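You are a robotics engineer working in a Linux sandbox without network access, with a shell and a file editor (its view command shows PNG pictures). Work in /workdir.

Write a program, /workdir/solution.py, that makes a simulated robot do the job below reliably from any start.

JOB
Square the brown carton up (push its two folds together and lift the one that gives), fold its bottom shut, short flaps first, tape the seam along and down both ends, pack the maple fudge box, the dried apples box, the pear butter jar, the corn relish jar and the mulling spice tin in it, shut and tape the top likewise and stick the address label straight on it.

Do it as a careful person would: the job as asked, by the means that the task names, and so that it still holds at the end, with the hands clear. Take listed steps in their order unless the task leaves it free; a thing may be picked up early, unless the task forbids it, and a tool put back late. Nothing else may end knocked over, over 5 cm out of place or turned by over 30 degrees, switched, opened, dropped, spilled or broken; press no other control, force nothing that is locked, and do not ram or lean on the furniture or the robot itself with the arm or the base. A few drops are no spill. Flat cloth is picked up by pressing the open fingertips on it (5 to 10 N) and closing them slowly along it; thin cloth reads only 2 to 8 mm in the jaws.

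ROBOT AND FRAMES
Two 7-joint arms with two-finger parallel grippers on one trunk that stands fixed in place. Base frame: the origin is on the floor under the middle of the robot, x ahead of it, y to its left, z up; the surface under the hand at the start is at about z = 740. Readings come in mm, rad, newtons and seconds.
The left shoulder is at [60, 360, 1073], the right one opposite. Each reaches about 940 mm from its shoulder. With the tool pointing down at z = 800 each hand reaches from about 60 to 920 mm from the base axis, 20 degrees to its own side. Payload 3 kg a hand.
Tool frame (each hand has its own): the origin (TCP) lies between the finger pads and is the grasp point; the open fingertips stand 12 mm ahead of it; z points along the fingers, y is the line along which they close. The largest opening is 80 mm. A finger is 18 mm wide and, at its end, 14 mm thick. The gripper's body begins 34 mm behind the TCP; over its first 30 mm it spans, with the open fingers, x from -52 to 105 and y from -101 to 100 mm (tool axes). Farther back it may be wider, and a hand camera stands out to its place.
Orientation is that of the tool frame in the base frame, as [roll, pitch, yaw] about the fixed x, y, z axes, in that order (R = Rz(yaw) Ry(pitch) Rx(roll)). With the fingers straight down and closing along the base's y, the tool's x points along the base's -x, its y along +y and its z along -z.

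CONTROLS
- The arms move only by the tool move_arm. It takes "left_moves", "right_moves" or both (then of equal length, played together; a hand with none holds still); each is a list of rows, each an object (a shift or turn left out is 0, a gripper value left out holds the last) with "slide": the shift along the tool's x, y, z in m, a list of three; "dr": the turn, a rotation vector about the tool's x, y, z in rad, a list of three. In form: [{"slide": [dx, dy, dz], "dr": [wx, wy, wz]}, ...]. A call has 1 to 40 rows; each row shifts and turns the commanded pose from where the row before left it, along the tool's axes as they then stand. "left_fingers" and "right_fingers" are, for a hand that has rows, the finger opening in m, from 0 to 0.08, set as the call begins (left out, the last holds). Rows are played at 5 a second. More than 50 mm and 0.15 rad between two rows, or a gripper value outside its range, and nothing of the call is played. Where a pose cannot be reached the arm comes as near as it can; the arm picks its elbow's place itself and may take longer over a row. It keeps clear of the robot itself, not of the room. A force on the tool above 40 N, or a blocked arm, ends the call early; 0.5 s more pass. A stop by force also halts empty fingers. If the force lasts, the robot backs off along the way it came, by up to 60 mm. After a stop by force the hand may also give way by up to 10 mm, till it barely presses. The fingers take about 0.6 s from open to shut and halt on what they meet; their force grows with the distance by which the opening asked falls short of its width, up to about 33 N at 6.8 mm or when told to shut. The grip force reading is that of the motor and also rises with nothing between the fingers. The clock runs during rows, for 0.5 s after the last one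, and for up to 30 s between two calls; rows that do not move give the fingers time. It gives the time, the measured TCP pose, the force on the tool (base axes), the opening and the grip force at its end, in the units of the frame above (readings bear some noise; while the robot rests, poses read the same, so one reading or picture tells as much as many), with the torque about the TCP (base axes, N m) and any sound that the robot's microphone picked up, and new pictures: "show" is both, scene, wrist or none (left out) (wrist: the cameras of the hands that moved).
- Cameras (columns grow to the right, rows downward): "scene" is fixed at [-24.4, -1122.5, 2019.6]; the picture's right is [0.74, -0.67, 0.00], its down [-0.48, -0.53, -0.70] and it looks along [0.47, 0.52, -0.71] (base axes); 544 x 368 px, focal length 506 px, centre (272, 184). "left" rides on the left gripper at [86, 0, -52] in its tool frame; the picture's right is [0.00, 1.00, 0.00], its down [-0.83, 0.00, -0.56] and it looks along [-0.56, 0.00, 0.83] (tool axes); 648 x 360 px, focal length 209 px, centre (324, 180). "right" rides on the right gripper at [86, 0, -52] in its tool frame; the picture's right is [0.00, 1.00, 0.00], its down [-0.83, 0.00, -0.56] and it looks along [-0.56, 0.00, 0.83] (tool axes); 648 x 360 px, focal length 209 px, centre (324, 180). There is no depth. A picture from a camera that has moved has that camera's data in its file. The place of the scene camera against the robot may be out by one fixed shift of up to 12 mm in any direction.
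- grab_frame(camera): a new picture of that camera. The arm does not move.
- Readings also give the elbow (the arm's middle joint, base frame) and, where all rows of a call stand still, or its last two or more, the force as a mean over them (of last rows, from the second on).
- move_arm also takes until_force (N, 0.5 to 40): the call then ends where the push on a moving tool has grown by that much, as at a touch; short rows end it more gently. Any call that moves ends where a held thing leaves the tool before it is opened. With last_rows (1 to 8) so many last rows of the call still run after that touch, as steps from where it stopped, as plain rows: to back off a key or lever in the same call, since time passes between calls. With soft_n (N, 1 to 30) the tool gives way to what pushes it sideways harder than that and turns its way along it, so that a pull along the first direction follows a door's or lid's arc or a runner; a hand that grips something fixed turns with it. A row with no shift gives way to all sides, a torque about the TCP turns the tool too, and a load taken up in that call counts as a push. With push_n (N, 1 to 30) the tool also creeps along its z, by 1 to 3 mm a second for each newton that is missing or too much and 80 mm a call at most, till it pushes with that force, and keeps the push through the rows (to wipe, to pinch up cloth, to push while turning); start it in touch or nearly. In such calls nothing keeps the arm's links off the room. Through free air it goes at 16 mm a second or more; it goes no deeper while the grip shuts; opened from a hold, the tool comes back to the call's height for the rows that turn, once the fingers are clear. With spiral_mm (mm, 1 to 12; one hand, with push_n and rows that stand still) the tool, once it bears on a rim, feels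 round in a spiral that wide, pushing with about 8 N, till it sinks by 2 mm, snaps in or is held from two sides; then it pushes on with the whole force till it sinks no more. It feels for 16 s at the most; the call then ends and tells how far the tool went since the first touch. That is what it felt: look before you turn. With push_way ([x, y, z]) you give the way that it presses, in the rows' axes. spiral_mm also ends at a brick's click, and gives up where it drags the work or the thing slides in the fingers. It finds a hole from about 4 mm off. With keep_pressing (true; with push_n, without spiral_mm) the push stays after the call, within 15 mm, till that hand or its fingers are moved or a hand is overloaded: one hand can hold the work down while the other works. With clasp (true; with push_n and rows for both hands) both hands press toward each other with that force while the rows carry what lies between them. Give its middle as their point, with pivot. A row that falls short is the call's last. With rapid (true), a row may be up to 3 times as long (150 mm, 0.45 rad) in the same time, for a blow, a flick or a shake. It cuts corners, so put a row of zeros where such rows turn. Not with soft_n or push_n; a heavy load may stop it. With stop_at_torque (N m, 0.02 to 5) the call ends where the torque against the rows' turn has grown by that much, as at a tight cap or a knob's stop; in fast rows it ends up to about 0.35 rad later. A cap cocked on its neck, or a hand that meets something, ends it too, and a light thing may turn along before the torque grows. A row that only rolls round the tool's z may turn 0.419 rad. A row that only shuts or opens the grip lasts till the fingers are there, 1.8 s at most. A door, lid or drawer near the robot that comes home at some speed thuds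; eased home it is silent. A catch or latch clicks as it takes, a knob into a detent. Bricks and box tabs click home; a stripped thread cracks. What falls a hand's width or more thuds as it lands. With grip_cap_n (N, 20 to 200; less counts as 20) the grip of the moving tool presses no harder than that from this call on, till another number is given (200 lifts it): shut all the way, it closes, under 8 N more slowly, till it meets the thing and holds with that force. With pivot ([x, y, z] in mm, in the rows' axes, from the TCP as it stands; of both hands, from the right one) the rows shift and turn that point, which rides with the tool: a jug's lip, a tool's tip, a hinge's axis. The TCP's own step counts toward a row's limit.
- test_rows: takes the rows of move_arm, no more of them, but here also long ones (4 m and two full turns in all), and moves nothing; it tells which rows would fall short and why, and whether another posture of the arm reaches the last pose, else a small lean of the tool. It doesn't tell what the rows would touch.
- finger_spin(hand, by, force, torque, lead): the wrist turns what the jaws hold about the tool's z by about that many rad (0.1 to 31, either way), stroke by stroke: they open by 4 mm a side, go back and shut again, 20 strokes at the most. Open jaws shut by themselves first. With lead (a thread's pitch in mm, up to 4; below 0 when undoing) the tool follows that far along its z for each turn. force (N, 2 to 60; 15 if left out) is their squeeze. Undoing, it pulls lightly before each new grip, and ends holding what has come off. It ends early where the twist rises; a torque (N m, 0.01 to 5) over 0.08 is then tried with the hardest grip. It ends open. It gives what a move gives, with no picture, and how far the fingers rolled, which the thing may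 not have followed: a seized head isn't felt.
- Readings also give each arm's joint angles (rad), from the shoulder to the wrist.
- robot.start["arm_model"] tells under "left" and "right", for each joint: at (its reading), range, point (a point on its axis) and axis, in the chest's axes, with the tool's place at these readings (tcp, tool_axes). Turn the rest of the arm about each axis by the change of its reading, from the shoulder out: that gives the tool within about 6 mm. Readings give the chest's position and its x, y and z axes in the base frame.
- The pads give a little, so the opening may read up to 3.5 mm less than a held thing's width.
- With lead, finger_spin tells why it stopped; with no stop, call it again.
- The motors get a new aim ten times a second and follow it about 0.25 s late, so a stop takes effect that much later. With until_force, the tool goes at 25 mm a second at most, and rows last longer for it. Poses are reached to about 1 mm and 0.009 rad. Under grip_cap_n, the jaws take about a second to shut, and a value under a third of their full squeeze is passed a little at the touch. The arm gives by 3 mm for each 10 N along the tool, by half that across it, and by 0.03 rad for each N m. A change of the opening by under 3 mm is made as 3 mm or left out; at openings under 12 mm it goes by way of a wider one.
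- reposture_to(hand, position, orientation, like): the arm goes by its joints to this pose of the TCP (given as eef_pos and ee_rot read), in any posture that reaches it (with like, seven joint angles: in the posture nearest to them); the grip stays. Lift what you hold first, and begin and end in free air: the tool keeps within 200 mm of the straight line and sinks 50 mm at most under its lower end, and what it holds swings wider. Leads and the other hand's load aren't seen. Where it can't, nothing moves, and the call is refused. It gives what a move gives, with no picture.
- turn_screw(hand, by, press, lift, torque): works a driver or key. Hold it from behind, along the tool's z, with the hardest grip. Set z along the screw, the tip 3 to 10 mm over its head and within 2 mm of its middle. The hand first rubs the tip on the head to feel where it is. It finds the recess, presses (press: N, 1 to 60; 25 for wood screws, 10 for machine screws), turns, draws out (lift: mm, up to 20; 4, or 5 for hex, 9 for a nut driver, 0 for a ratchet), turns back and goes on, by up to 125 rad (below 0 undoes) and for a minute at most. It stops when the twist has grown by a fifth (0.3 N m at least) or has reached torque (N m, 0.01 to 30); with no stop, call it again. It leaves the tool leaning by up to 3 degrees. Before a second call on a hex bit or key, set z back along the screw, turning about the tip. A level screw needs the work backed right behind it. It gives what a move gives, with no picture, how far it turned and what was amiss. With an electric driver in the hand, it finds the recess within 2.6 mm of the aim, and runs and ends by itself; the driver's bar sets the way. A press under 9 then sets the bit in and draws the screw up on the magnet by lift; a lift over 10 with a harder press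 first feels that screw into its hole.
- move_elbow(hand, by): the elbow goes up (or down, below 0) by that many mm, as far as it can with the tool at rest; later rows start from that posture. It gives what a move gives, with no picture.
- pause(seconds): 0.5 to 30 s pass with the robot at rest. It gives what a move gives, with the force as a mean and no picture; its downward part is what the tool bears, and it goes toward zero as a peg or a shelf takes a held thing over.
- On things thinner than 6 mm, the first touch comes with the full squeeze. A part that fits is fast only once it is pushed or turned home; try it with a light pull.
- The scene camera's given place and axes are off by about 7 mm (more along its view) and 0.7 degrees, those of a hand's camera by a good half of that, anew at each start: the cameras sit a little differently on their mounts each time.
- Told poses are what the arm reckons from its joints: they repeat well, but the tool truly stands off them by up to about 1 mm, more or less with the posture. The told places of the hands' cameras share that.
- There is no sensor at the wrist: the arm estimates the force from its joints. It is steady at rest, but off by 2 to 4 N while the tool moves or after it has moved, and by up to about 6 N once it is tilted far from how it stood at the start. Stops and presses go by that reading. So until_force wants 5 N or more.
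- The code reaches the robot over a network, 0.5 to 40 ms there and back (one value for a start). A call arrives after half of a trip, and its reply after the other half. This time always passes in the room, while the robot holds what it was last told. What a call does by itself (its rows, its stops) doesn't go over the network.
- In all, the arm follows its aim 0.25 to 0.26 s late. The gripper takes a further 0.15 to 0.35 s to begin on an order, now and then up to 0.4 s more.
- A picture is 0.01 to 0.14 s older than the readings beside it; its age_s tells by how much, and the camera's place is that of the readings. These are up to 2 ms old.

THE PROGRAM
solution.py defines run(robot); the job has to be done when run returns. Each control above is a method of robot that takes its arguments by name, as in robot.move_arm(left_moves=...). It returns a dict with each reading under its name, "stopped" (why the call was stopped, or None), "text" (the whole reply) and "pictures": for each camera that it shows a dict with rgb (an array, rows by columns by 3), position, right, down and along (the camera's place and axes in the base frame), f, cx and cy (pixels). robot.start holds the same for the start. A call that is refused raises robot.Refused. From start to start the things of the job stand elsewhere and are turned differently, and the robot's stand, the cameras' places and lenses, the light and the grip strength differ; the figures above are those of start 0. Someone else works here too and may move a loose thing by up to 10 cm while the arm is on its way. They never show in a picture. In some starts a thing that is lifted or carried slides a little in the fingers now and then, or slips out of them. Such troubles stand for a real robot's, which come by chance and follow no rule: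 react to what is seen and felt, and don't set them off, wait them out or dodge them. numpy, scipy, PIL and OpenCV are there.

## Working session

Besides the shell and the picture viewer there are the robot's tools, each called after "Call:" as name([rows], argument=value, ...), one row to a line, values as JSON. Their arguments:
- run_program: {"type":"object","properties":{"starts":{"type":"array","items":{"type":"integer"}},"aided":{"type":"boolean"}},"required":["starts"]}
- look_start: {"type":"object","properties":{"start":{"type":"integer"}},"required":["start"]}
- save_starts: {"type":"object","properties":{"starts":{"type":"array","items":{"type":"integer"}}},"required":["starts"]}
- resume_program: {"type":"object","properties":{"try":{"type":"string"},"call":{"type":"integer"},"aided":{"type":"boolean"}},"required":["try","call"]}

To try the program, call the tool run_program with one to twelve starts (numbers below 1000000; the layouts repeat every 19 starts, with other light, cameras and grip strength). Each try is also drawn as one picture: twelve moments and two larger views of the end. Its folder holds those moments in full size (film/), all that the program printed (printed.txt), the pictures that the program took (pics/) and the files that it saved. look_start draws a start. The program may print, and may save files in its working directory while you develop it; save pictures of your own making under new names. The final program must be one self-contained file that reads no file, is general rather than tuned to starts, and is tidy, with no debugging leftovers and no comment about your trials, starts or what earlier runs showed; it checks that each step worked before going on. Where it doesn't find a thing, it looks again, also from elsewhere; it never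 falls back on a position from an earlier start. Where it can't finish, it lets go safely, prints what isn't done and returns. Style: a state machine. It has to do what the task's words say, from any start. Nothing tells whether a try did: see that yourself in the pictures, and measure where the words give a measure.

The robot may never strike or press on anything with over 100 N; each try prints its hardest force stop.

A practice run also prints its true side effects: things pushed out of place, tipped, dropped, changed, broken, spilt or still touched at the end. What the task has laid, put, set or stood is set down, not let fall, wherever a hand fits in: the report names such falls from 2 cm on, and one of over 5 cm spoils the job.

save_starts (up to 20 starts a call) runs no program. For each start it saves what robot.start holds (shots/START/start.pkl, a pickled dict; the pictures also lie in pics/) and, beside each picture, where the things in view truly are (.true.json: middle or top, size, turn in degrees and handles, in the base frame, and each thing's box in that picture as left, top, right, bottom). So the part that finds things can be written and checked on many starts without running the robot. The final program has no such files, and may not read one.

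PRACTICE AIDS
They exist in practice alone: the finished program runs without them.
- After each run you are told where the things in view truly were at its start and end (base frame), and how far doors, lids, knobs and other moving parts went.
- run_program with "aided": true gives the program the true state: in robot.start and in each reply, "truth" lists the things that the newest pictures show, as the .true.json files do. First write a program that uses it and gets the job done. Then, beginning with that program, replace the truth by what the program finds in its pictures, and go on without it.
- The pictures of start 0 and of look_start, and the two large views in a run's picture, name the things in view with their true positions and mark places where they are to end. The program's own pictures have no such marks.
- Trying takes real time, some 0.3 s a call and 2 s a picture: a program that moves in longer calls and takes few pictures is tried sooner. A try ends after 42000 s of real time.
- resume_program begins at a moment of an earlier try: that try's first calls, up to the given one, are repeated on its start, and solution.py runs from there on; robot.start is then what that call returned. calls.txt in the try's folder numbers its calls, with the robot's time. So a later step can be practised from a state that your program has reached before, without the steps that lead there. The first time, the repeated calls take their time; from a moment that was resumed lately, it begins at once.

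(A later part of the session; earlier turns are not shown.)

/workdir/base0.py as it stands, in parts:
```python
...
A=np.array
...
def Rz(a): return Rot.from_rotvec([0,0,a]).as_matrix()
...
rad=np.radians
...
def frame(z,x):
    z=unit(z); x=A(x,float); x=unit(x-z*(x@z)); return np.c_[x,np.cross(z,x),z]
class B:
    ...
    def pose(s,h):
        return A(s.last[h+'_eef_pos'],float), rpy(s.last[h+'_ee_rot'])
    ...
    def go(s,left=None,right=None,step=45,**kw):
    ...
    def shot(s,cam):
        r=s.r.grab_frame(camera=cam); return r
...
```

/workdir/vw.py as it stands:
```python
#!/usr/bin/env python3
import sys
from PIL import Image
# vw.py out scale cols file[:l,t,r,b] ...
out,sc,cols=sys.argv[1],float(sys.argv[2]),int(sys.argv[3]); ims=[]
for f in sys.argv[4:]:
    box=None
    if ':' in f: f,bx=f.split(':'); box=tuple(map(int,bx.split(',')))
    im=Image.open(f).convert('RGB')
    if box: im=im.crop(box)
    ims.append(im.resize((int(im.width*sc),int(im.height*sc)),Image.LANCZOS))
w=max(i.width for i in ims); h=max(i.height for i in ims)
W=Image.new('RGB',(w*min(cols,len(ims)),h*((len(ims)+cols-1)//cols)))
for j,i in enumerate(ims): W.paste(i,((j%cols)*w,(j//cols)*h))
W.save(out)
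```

View /workdir/v/a.png

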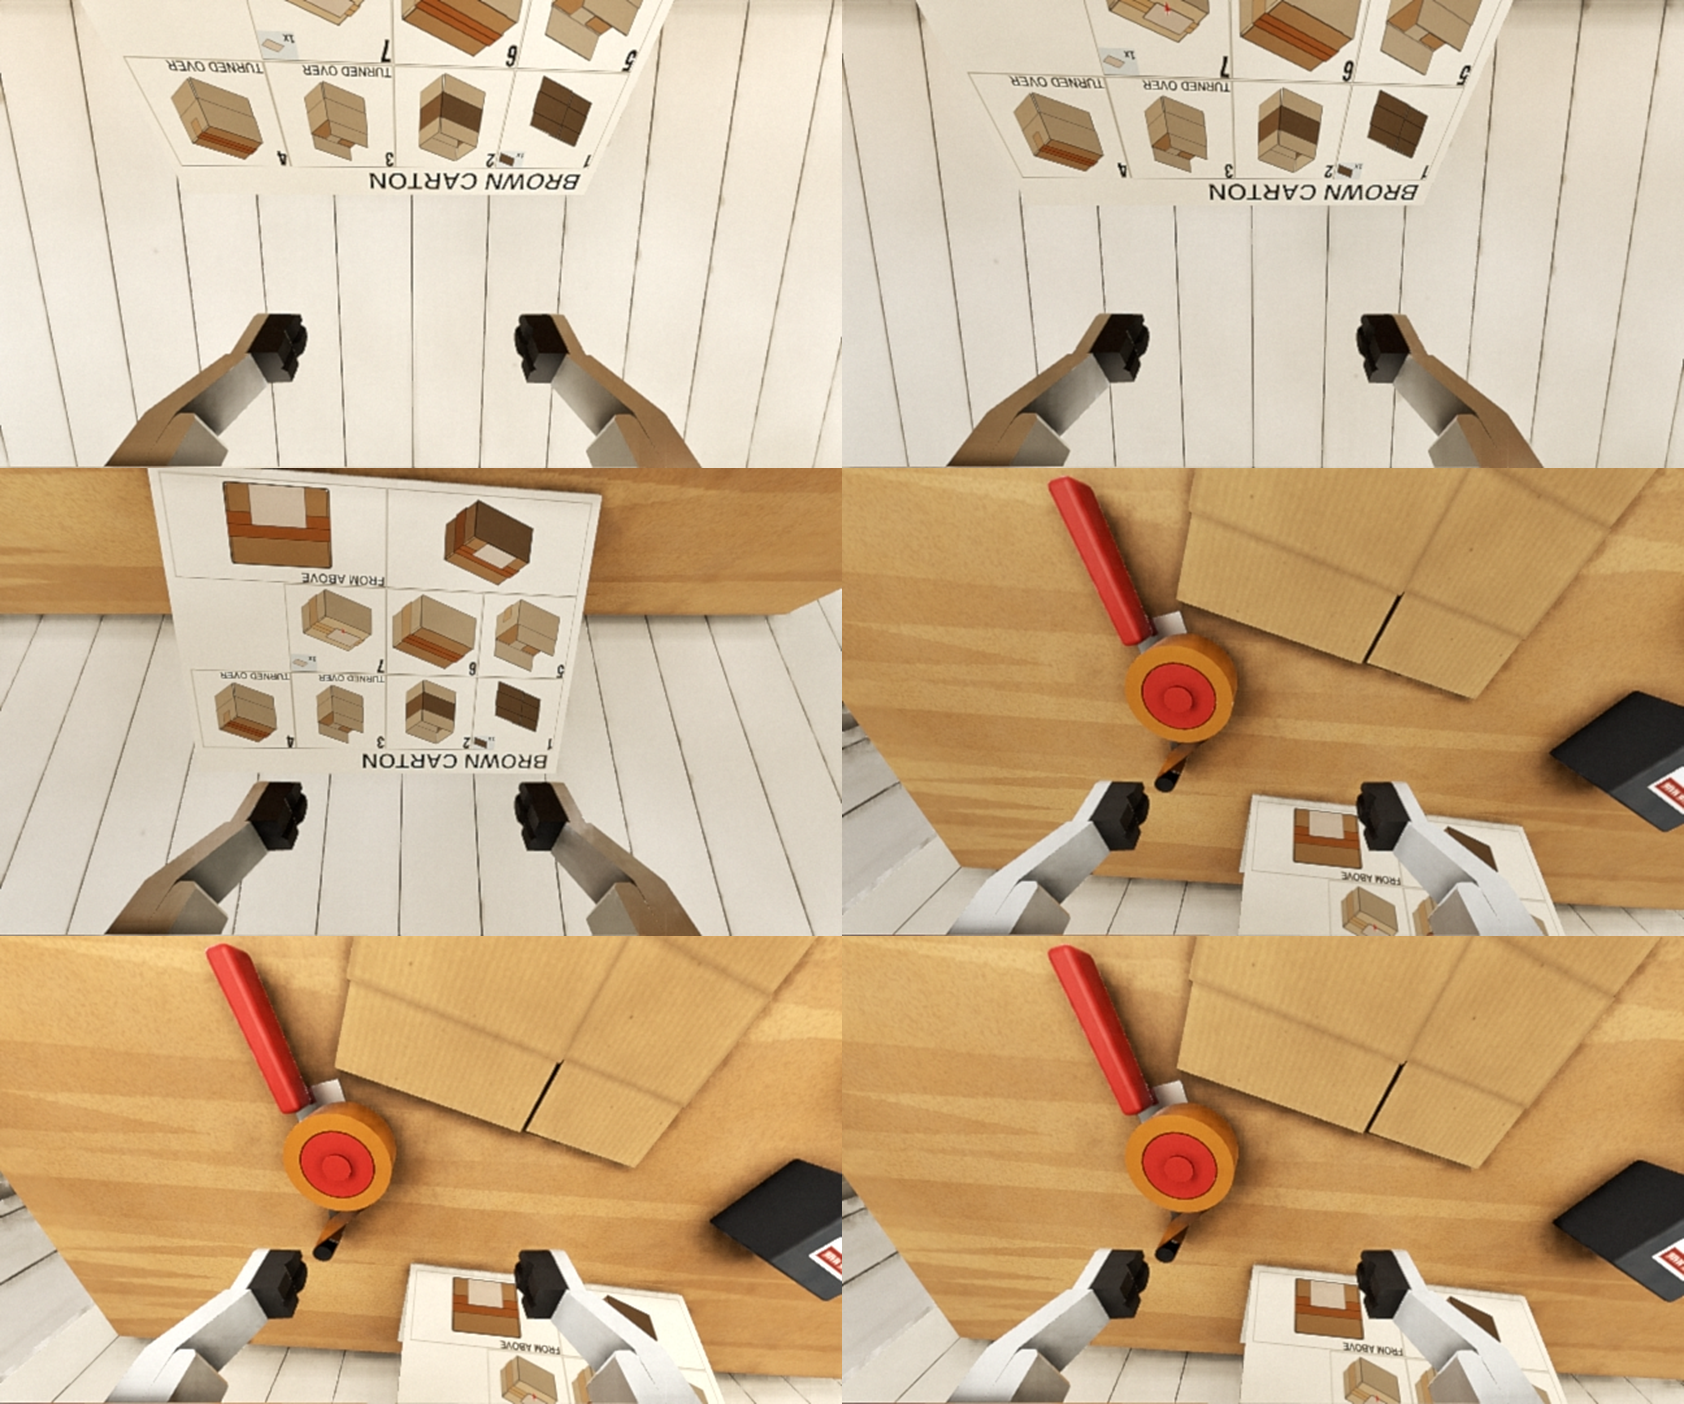

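View /workdir/v/b.png

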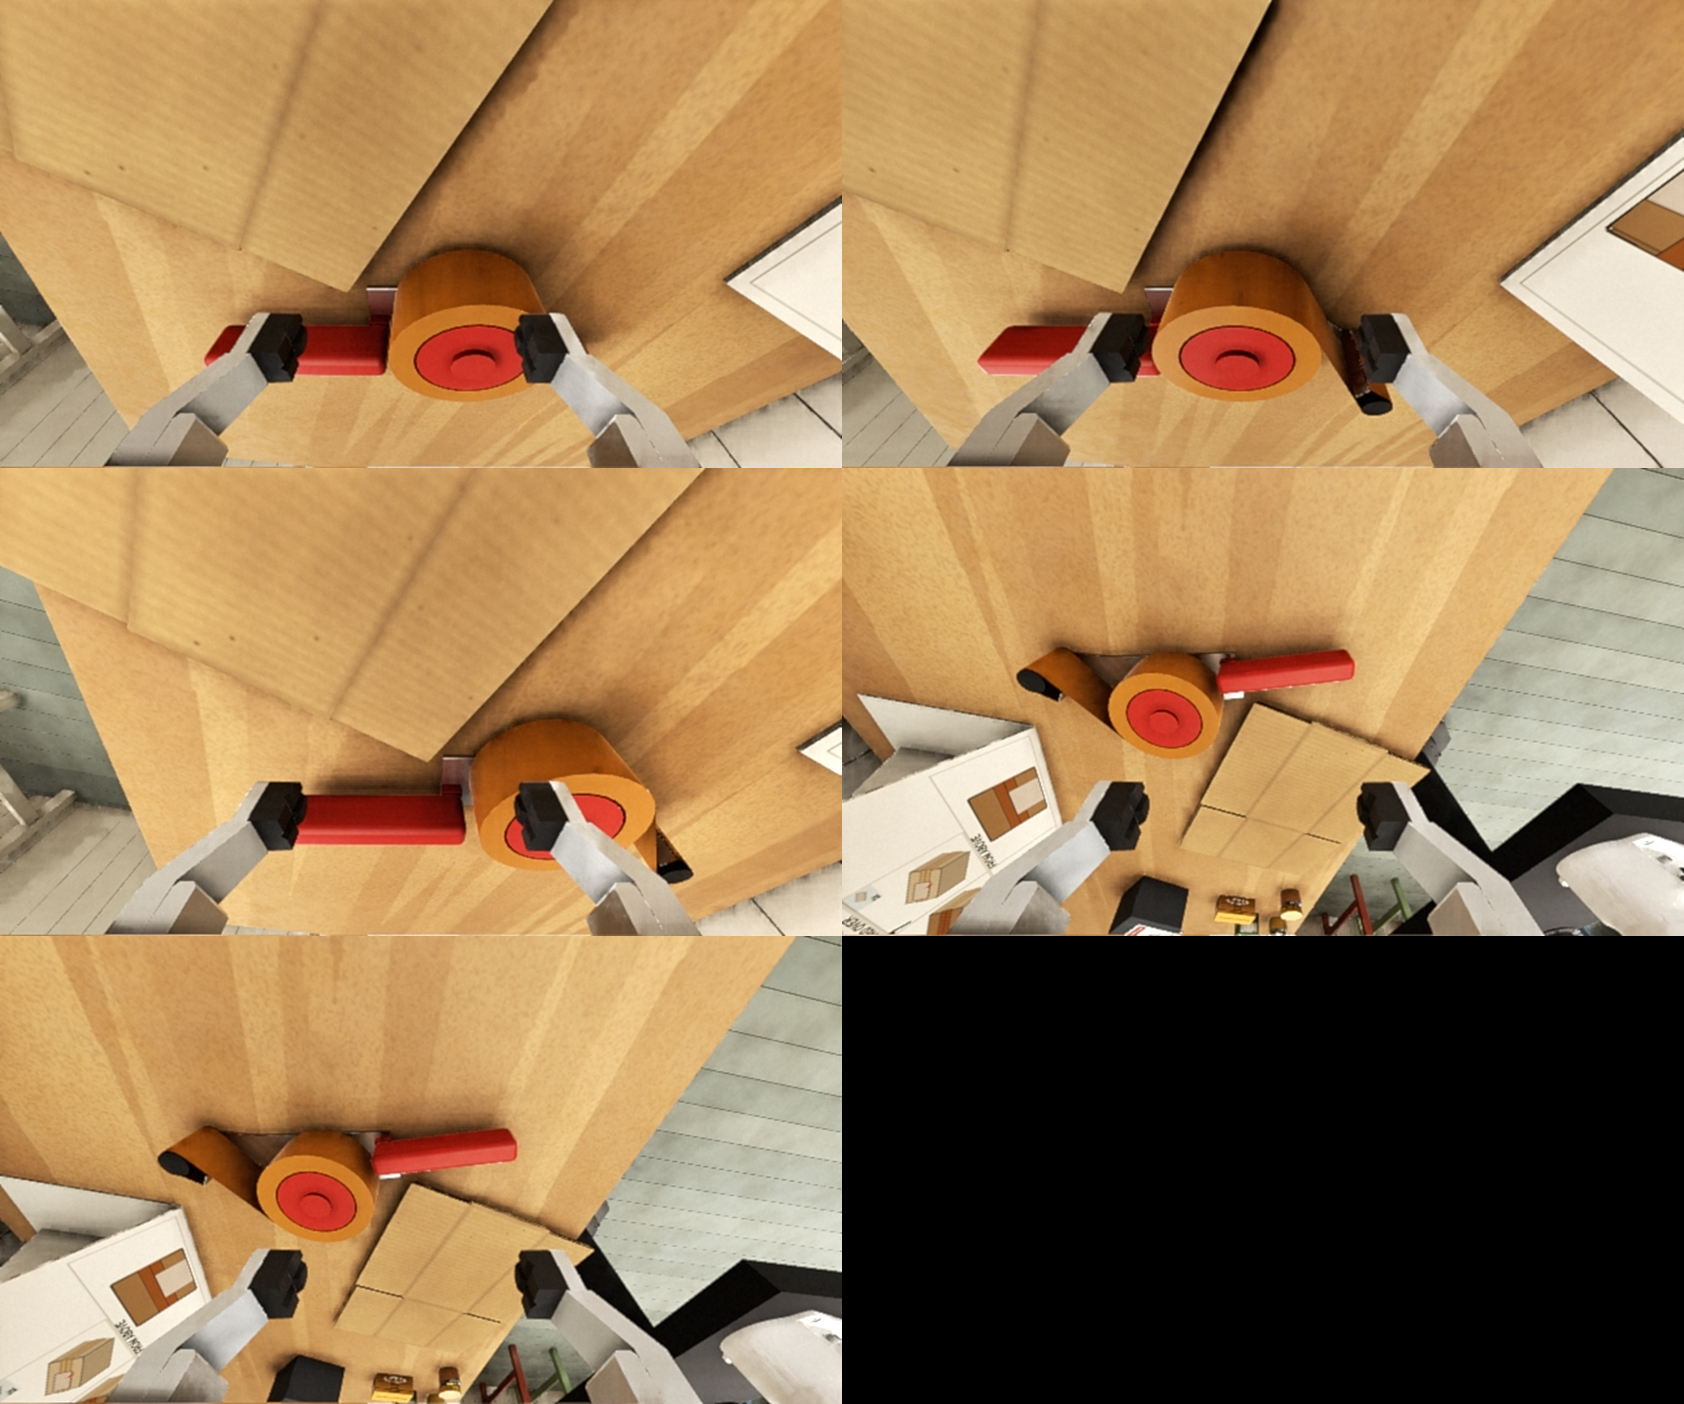

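```bash
cd /workdir; P=runs/003_start0/pics; python3 -c "
from PIL import Image
a=Image.open('$P/008_right.png').crop((110,0,470,245)).rotate(180).resize((1440,980),Image.LANCZOS)
b=Image.open('$P/003_right.png').crop((90,0,520,150)).rotate(180).resize((1720,600),Image.LANCZOS)
W=Image.new('RGB',(1720,1580)); W.paste(a,(0,0)); W.paste(b,(0,980)); W.save('v/a.png')"; ./vw.py v/b.png 5 2 $P/035_right.png:110,130,290,250 $P/024_right.png:280,200,460,330 $P/026_right.png:400,200,580,330 $P/012_right.png:190,130,370,260
```

```text
(no output)
```

View /workdir/v/a.png

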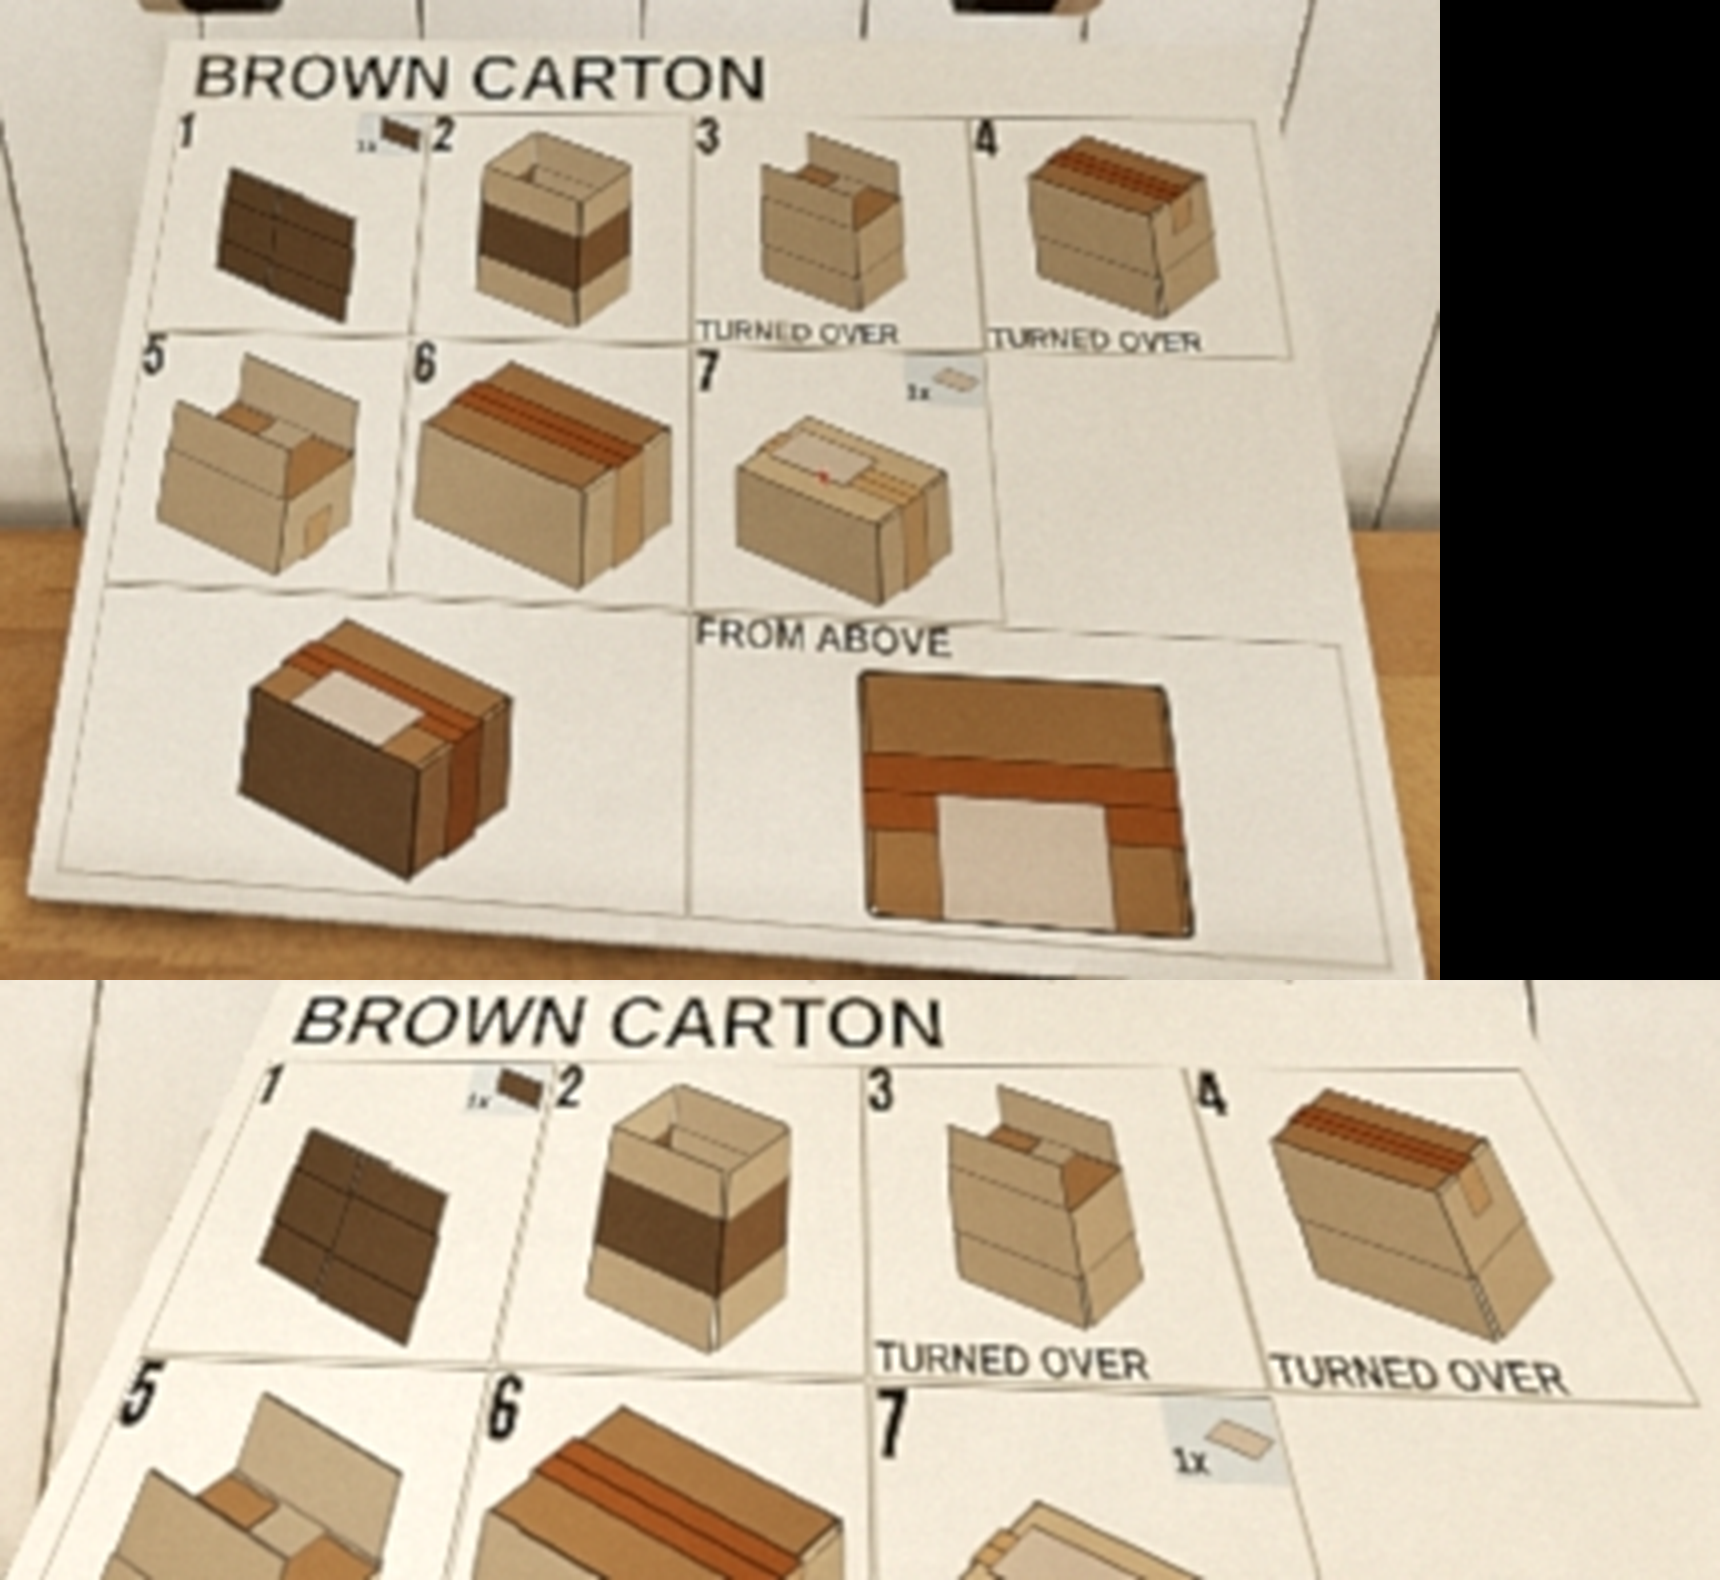

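View /workdir/v/b.png

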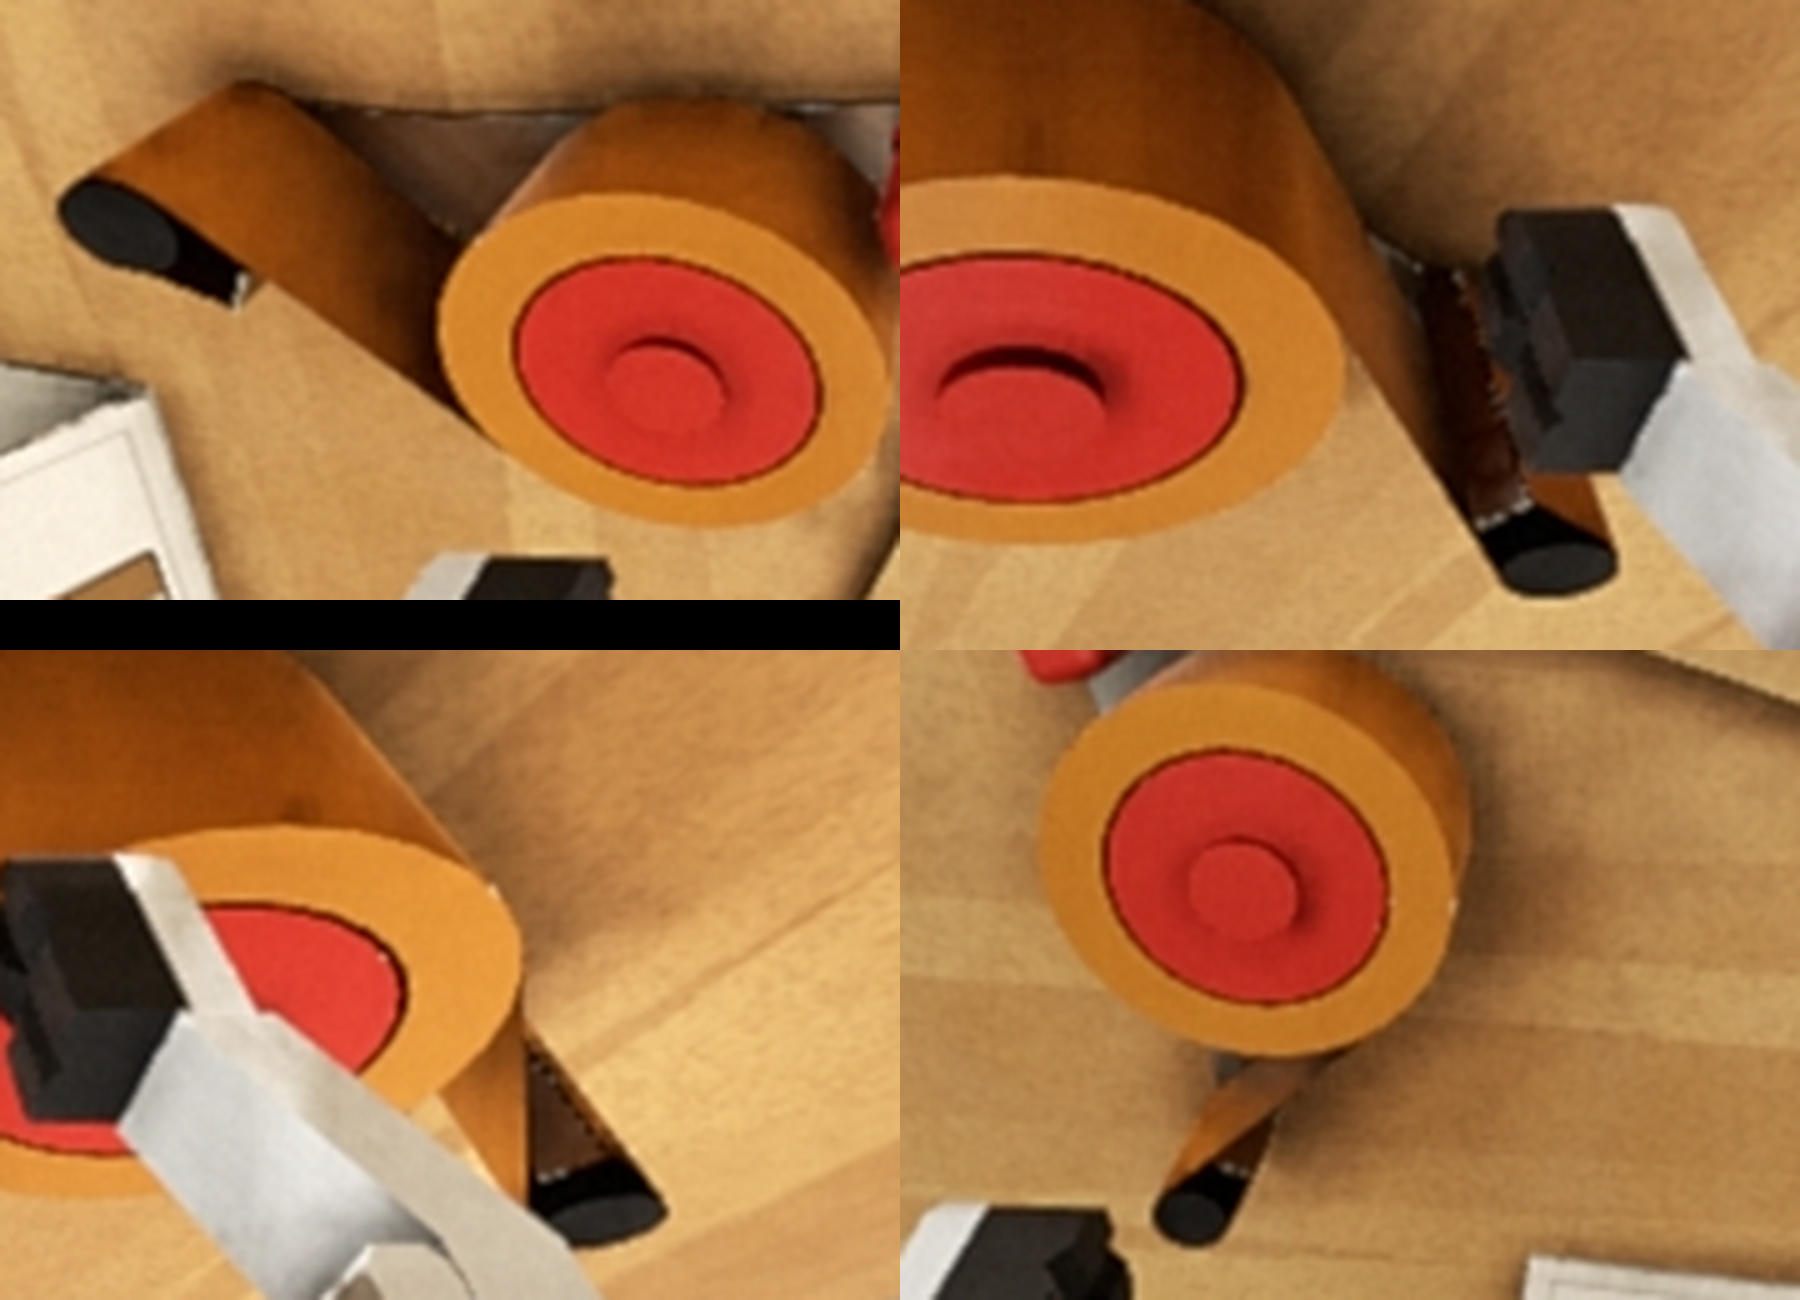

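```bash
cd /workdir; cat > e1.py <<'EOF'
def run(robot):
    b=B(robot)
    def st(tag,r):
        b.last=r
        print(tag,r['time_s'],r['right_eef_pos'],r['right_contact_force'],r['right_torque'],r['right_width'],r['right_grasp_force'],r['stopped'])
    b.go(right=([620,-800,900],D),right_fingers=0)
    b.go(right=([620,-800,765],D))
    print(b.last['text'])
    Z=lambda d,n=1:[{'slide':[0,0,d/1000]}]*n
    st('down',robot.move_arm(right_moves=Z(2,15),until_force=6))
    st('zero',robot.move_arm(right_moves=Z(0,2)))
    st('2',robot.move_arm(right_moves=Z(2)))
    st('2',robot.move_arm(right_moves=Z(2)))
    st('zero',robot.move_arm(right_moves=Z(0,2)))
    st('zero',robot.move_arm(right_moves=Z(0,2)))
    st('left',robot.move_arm(left_moves=Z(0,2)))
    st('pause',robot.pause(seconds=1))
    st('-2',robot.move_arm(right_moves=Z(-2)))
    st('-2',robot.move_arm(right_moves=Z(-2)))
    st('-20',robot.move_arm(right_moves=Z(-20)))
    print(robot.test_rows(right_moves=[{'slide':[-0.4,0,0]}]))
    print(robot.test_rows(right_moves=[{'slide':[-0.04,0,0]}]))
    # gun pick up
    h=A([749,-667,769.]); a=rad(27)
    u=A([np.cos(a),np.sin(a),0])
    R=Rz(a)@D
    b.go(right=([620,-800,900],D),right_fingers=0.06)
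    b.go(right=(h+u*30+[0,0,130],R)); b.shot('right')
    b.go(right=(h+u*30+[0,0,50],R)); b.shot('right')
    b.go(right=(h+u*30+[0,0,0],R),step=15); b.shot('right')
    st('grip',robot.move_arm(right_moves=Z(0,3),right_fingers=0,show='wrist'))
    st('lift',robot.move_arm(right_moves=Z(-10,10),show='both'))
    print([t for t in b.last['truth'] if 'gun' in t['name']])
    st('pause',robot.pause(seconds=3))
    r=b.shot('right');print([t for t in r['truth'] if 'gun' in t['name']])
    p,R=b.pose('right')
    b.go(right=(p+[0,0,200],R))
    b.go(right=([700,-600,1150],frame([0,1,0],[0,0,1])),show='both',step=20)
    print([t for t in b.last['truth'] if 'gun' in t['name']])
    st('pause',robot.pause(seconds=3))
EOF
cat base0.py e1.py > solution.py
```

```text
(no output)
```

Call:
run_program(starts=[0], aided=true)

```text
start 0: the program ran to its end; ended at 35 s after 29 calls; force stops 0; side effects: parcel gun is still touched; picture: runs/004_start0/film.png
truly, at the start (base frame, mm): brown carton middle [713.0, -334.0, 742.0], turned -105.0 degrees; maple fudge box middle [730.0, -41.0, 758.0], turned -6.0 degrees; brown carton inside top [665.0, -321.0, 818.0], turned -105.0 degrees; dried apples box middle [689.0, 59.0, 762.0], turned -91.0 degrees; pear butter jar middle [617.0, -113.0, 763.0], turned -144.0 degrees; corn relish jar middle [612.0, 47.0, 763.0], turned -121.0 degrees; mulling spice tin middle [671.0, 160.0, 760.0], turned -81.0 degrees; address label middle [887.0, -43.0, 815.0], turned -117.0 degrees; brown carton back bottom flap middle [584.0, -455.0, 751.0], turned to 0.0 degrees (shut 90.0, open 0.0); brown carton back wall middle [675.0, -479.0, 751.0], turned to 178.0 degrees (shut 90.0, open 0.0); brown carton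 front bottom flap middle [623.0, -310.0, 742.0], turned to 0.0 degrees (shut 90.0, open 0.0); brown carton left bottom flap middle [634.0, -282.0, 748.0], turned to 0.0 degrees (shut 90.0, open 0.0); brown carton left wall middle [721.0, -305.0, 748.0], turned to 2.0 degrees (shut 90.0, open 0.0); brown carton back top flap middle [766.0, -503.0, 751.0], turned to 0.0 degrees (shut 90.0, open 0.0); brown carton front top flap middle [804.0, -358.0, 742.0], turned to 0.0 degrees (shut 90.0, open 0.0); brown carton left top flap middle [808.0, -328.0, 748.0], turned to 0.0 degrees (shut 90.0, open 0.0)
truly, at the end (base frame, mm): brown carton middle [713.0, -334.0, 742.0], turned -105.0 degrees; maple fudge box middle [730.0, -41.0, 758.0], turned -6.0 degrees; brown carton inside top [665.0, -321.0, 818.0], turned -105.0 degrees; dried apples box middle [689.0, 59.0, 762.0], turned -91.0 degrees; pear butter jar middle [617.0, -113.0, 763.0], turned -144.0 degrees; corn relish jar middle [612.0, 47.0, 763.0], turned -121.0 degrees; mulling spice tin middle [671.0, 160.0, 760.0], turned -81.0 degrees; address label middle [887.0, -43.0, 815.0], turned -117.0 degrees; red tape gun middle [817.0, -611.0, 1041.0], turned 26.0 degrees; brown carton back top flap middle [766.0, -503.0, 751.0], turned to 0.0 degrees (shut 90.0, open 0.0); brown carton right wall middle [667.0, -508.0, 744.0], turned to 2.0 degrees (shut 90.0, open 0.0); brown carton back wall middle [675.0, -479.0, 751.0], turned to 178.0 degrees (shut 90.0, open 0.0); brown carton back bottom flap middle [584.0, -455.0, 751.0], turned to 0.0 degrees (shut 90.0, open 0.0); label feeder middle [910.0, -55.0, 777.0], turned -117.0 degrees; brown carton front top flap middle [804.0, -358.0, 742.0], turned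 to 0.0 degrees (shut 90.0, open 0.0)
truly, parts that move: brown carton back bottom flap turns from 90 (shut) to 0 (open) degrees: 0 at the start, 0 to 0 on the way, 0 at the end; brown carton back wall turns from 90 (shut) to 0 (open) degrees: 178 at the start, 178 to 178 on the way, 178 at the end; brown carton front bottom flap turns from 90 (shut) to 0 (open) degrees: 0 at the start, 0 to 0 on the way, 0 at the end; brown carton left bottom flap turns from 90 (shut) to 0 (open) degrees: 0 at the start, 0 to 0 on the way, 0 at the end; brown carton left wall turns from 90 (shut) to 0 (open) degrees: 2 at the start, 2 to 2 on the way, 2 at the end; brown carton back top flap turns from 90 (shut) to 0 (open) degrees: 0 at the start, 0 to 0 on the way, 0 at the end; brown carton front top flap turns from 90 (shut) to 0 (open) degrees: 0 at the start, 0 to 0 on the way, 0 at the end; brown carton left top flap turns from 90 (shut) to 0 (open) degrees: 0 at the start, 0 to 0 on the way, 0 at the end
ss label', 'centre': [887.0, -43.0, 815.0], 'size': [76.0, 114.0, 0.0], 'yaw': -117.0, 'tilt': 0, 'foot_top_z': [814.0, 816.0]}, {'name': 'red tape gun', 'centre': [833.0, -622.0, 769.0], 'size': [307.0, 125.0, 58.0], 'yaw': 18.0, 'tilt': 0, 'foot_top_z': [740.0, 798.0], 'handles': [[749.0, -667.0, 769.0]]}, {'name': 'brown carton back wall', 'centre': [675.0, -479.0, 751.0], 'moves': 'turns', 'axis': [-0.97, 0.26, 0.0], 'pivot': [648.0, -580.0, 749.0], 'now': 178.0, 'shut_open': [90.0, 0.0]}, {'name': 'brown carton back top flap', 'centre': [766.0, -503.0, 751.0], 'handles': [[795.0, -510.0, 751.0]], 'moves': 'turns', 'axis': [0.26, 0.97, 0.0], 'pivot': [729.0, -493.0, 751.0], 'now': 0.0, 'shut_open': [90.0, 0.0]}, {'name': 'brown carton back bottom flap', 'centre': [584.0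, -455.0, 751.0], 'handles': [[547.0, -480.0, 751.0]], 'moves': 'turns', 'axis': [-0.26, -0.97, 0.0], 'pivot': [621.0, -464.0, 751.0], 'now': 0.0, 'shut_open': [90.0, 0.0]}, {'name': 'label feeder', 'centre': [910.0, -55.0, 777.0], 'size': [120.0, 118.0, 75.0], 'yaw': -117.0, 'tilt': 0, 'foot_top_z': [740.0, 815.0]}], 'pictures': {}}
right -> [ 620 -800  900] err [-0.3  0.1  0.2] 0.2 F [2.1, -1.2, 0.8] w 60.1 
right -> [ 776. -653.  899.] err [ 0.7  1.  -1.3] 0.3 F [2.5, 0.0, -0.4] w 60.1 
right -> [ 776. -653.  819.] err [-1.4 -0.6  0.4] 0.2 F [2.2, -0.6, 0.7] w 60.1 
right -> [ 776. -653.  769.] err [ 0.8 -0.5  0.6] 0.3 F [2.0, -0.4, 0.8] w 60.1 
grip 22.6 [776.2, -653.8, 769.2] [0.8, -0.3, 2.3] [0.25, 0.56, 0.06] 22.0 33.4 None
lift 25.1 [775.4, -652.8, 869.1] [1.1, 0.3, -3.5] [-0.05, 0.63, -0.04] 22.0 32.2 None
[{'name': 'red tape gun', 'centre': [824.0, -608.0, 869.0], 'size': [307.0, 125.0, 58.0], 'yaw': 27.0, 'tilt': 0, 'foot_top_z': [839.0, 899.0], 'handles': [[748.0, -666.0, 869.0]]}]
pause 28.7 [775.4, -652.8, 868.9] [1.2, -0.3, -2.9] [0.02, 0.66, -0.04] 22.0 32.7 None
[{'name': 'red tape gun', 'centre': [824.0, -608.0, 869.0], 'size': [307.0, 125.0, 58.0], 'yaw': 27.0, 'tilt': 0, 'foot_top_z': [839.0, 898.0], 'handles': [[748.0, -666.0, 869.0]]}]
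right -> [ 775. -653. 1069.] err [-0.7 -0.2 -1.3] 1.0 F [1.4, 0.6, -3.4] w 22.0 
right -> [ 700 -600 1150] err [ 74.5 -52.3 -80.2] 134.7 F [1.3, -0.7, -3.9] w 22.0 
[{'name': 'red tape gun', 'centre': [818.0, -611.0, 1041.0], 'size': [307.0, 125.0, 58.0], 'yaw': 26.0, 'tilt': 27, 'foot_top_z': [943.0, 1138.0], 'handles': [[751.0, -663.0, 1083.0]]}]
pause 35.1 [773.8, -652.1, 1070.1] [1.6, -0.1, -3.8] [0.03, 0.58, 0.01] 22.0 33.6 None
```

```bash
cd /workdir; cat runs/004*/printed.txt | cut -c1-600; ls runs/004*/pics/*.png
```

```text
right -> [ 620 -800  900] err [ 0.  -0.7  0.4] 0.2 F [0.8, 0.9, 2.1] w 0.0 
right -> [ 620 -800  765] err [ 1.4  0.  -0.9] 0.2 F [1.0, 0.6, 2.7] w 0.0 
time_s: 3.9
left_eef_pos: [615.4, 133.5, 1014.6]
left_ee_rot: [-3.141, 0.0, 3.14]
left_contact_force: [-1.2, 0.1, 0.4]
left_torque: [-0.04, -0.11, 0.1]
left_width: 79.9
left_grasp_force: 0.0
left_joint angles: [0.311, 0.209, 0.08, 1.946, -0.021, 0.986, 0.4]
left_elbow: [196.9, 308.9, 1365.1]
right_eef_pos: [621.4, -800.0, 764.1]
right_ee_rot: [-3.14, 0.002, 3.14]
right_contact_force: [1.0, 0.6, 2.7]
right_torque: [0.22, 0.27, -0.01]
right_width: 0.0
right_grasp_force: 25.6
right_joint angles: [-0.559, 0.937, -0.131, 1.459, 0.154, 0.754, -0.747]
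right_elbow: [311.0, -530.0, 1194.0]
right joints allow a turn about the tool's z of: [3.142, -3.316]
chest position: [-0.1, 0.2, 1072.9]
chest axes: [[1.0, 0.0, 0.0001], [0.0, 1.0, -0.0002], [-0.0001, 0.0002, 1.0]]
down 6.2 [621.4, -799.7, 752.5] [0.5, -0.7, 0.9] [0.34, 0.38, -0.07] 0.0 25.6 stopped in row 9 (right hand): the force on the tool changed by as much as was asked; the commanded pose now lies on the row's line, as far along as the tool got
zero 7.1 [621.4, -799.7, 752.5] [0.6, -0.7, 0.9] [0.33, 0.38, -0.07] 0.0 25.7 None
2 7.8 [621.4, -799.7, 752.5] [-1.1, 0.3, 4.6] [0.39, 0.42, -0.07] 0.0 25.9 None
2 8.6 [621.4, -799.7, 752.5] [-2.4, 1.5, 8.0] [0.4, 0.47, -0.07] 0.0 25.7 None
zero 9.5 [621.4, -799.7, 752.5] [-2.4, 1.6, 8.1] [0.41, 0.47, -0.08] 0.0 25.9 None
zero 10.5 [621.4, -799.7, 752.5] [-2.4, 1.5, 8.2] [0.41, 0.46, -0.06] 0.0 26.0 None
left 11.4 [621.4, -799.7, 752.5] [-2.6, 1.6, 8.3] [0.4, 0.45, -0.06] 0.0 25.5 None
pause 13.0 [621.4, -799.7, 752.5] [-2.4, 1.6, 8.1] [0.39, 0.47, -0.07] 0.0 25.6 None
-2 13.7 [621.4, -799.7, 752.5] [-0.8, 0.3, 4.1] [0.37, 0.42, -0.07] 0.0 25.6 None
-2 14.5 [621.4, -799.7, 752.5] [0.8, -0.9, 0.8] [0.34, 0.39, -0.07] 0.0 25.8 None
-20 15.4 [620.8, -799.3, 771.8] [2.3, 0.4, 1.3] [0.05, 0.35, -0.06] 0.0 25.3 None
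{'stopped': None, 'text': 'right hand would fall short: row 1 (row 1: the arm is stretched; short by 290.0 mm and 0.0 rad; no clear posture reaches the last pose from here)', 'right hand would fall short': 'row 1 (row 1: the arm is stretched; short by 290.0 mm and 0.0 rad; no clear posture reaches the last pose from here)', 'truth': [{'name': 'brown carton', 'centre': [713.0, -334.0, 742.0], 'size': [210.0, 111.0, 4.0], 'yaw': -105.0, 'tilt': 0, 'foot_top_z': [740.0, 743.0]}, {'name': 'maple fudge box', 'centre': [730.0, -41.0, 758.0], 'size': [85.0, 48.0, 36.0], 'yaw': -6.0, 'tilt': 0, 'foot_
{'stopped': None, 'text': 'every row is in reach', 'every row is in reach': '', 'truth': [{'name': 'brown carton', 'centre': [713.0, -334.0, 742.0], 'size': [210.0, 111.0, 4.0], 'yaw': -105.0, 'tilt': 0, 'foot_top_z': [740.0, 743.0]}, {'name': 'maple fudge box', 'centre': [730.0, -41.0, 758.0], 'size': [85.0, 48.0, 36.0], 'yaw': -6.0, 'tilt': 0, 'foot_top_z': [740.0, 776.0]}, {'name': 'brown carton inside', 'top': [665.0, -321.0, 818.0], 'size': [198.0, 138.0], 'yaw': -105.0}, {'name': 'dried apples box', 'centre': [689.0, 59.0, 762.0], 'size': [75.0, 50.0, 44.0], 'yaw': -91.0, 'tilt': 0, 'foo
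right -> [ 620 -800  900] err [-0.3  0.1  0.2] 0.2 F [2.1, -1.2, 0.8] w 60.1 
right -> [ 776. -653.  899.] err [ 0.7  1.  -1.3] 0.3 F [2.5, 0.0, -0.4] w 60.1 
right -> [ 776. -653.  819.] err [-1.4 -0.6  0.4] 0.2 F [2.2, -0.6, 0.7] w 60.1 
right -> [ 776. -653.  769.] err [ 0.8 -0.5  0.6] 0.3 F [2.0, -0.4, 0.8] w 60.1 
grip 22.6 [776.2, -653.8, 769.2] [0.8, -0.3, 2.3] [0.25, 0.56, 0.06] 22.0 33.4 None
lift 25.1 [775.4, -652.8, 869.1] [1.1, 0.3, -3.5] [-0.05, 0.63, -0.04] 22.0 32.2 None
[{'name': 'red tape gun', 'centre': [824.0, -608.0, 869.0], 'size': [307.0, 125.0, 58.0], 'yaw': 27.0, 'tilt': 0, 'foot_top_z': [839.0, 899.0], 'handles': [[748.0, -666.0, 869.0]]}]
pause 28.7 [775.4, -652.8, 868.9] [1.2, -0.3, -2.9] [0.02, 0.66, -0.04] 22.0 32.7 None
[{'name': 'red tape gun', 'centre': [824.0, -608.0, 869.0], 'size': [307.0, 125.0, 58.0], 'yaw': 27.0, 'tilt': 0, 'foot_top_z': [839.0, 898.0], 'handles': [[748.0, -666.0, 869.0]]}]
right -> [ 775. -653. 1069.] err [-0.7 -0.2 -1.3] 1.0 F [1.4, 0.6, -3.4] w 22.0 
right -> [ 700 -600 1150] err [ 74.5 -52.3 -80.2] 134.7 F [1.3, -0.7, -3.9] w 22.0 
[{'name': 'red tape gun', 'centre': [818.0, -611.0, 1041.0], 'size': [307.0, 125.0, 58.0], 'yaw': 26.0, 'tilt': 27, 'foot_top_z': [943.0, 1138.0], 'handles': [[751.0, -663.0, 1083.0]]}]
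pause 35.1 [773.8, -652.1, 1070.1] [1.6, -0.1, -3.8] [0.03, 0.58, 0.01] 22.0 33.6 None
runs/004_start0/pics/000_left.png
runs/004_start0/pics/000_right.png
runs/004_start0/pics/000_scene.png
runs/004_start0/pics/021_right.png
runs/004_start0/pics/023_right.png
runs/004_start0/pics/025_right.png
runs/004_start0/pics/026_right.png
runs/004_start0/pics/028_right.png
runs/004_start0/pics/028_scene.png
runs/004_start0/pics/030_right.png
runs/004_start0/pics/033_right.png
runs/004_start0/pics/033_scene.png
```

```bash
cd /workdir; tail -8 runs/004*/calls.txt; P=runs/004_start0/pics; ./vw.py v/a.png 1 2 $P/025_right.png $P/028_right.png $P/033_right.png $P/033_scene.png; python3 -c "
from PIL import Image
print(Image.open('runs/004_start0/film.png').size, Image.open('runs/004_start0/film/00_0s.png').size)"; ls runs/004_start0/film
```

```text
22 20.8 s grab_frame
23 22.6 s move_arm
24 25.1 s move_arm
25 28.7 s pause
26 28.7 s grab_frame
27 30.3 s move_arm
28 31.5 s move_arm
29 35.1 s pause
(1280, 1000) (640, 400)
00_0s.png
01_6s.png
02_6s.png
03_11s.png
04_17s.png
05_23s.png
06_23s.png
07_25s.png
08_30s.png
09_32s.png
10_32s.png
11_35s.png
```

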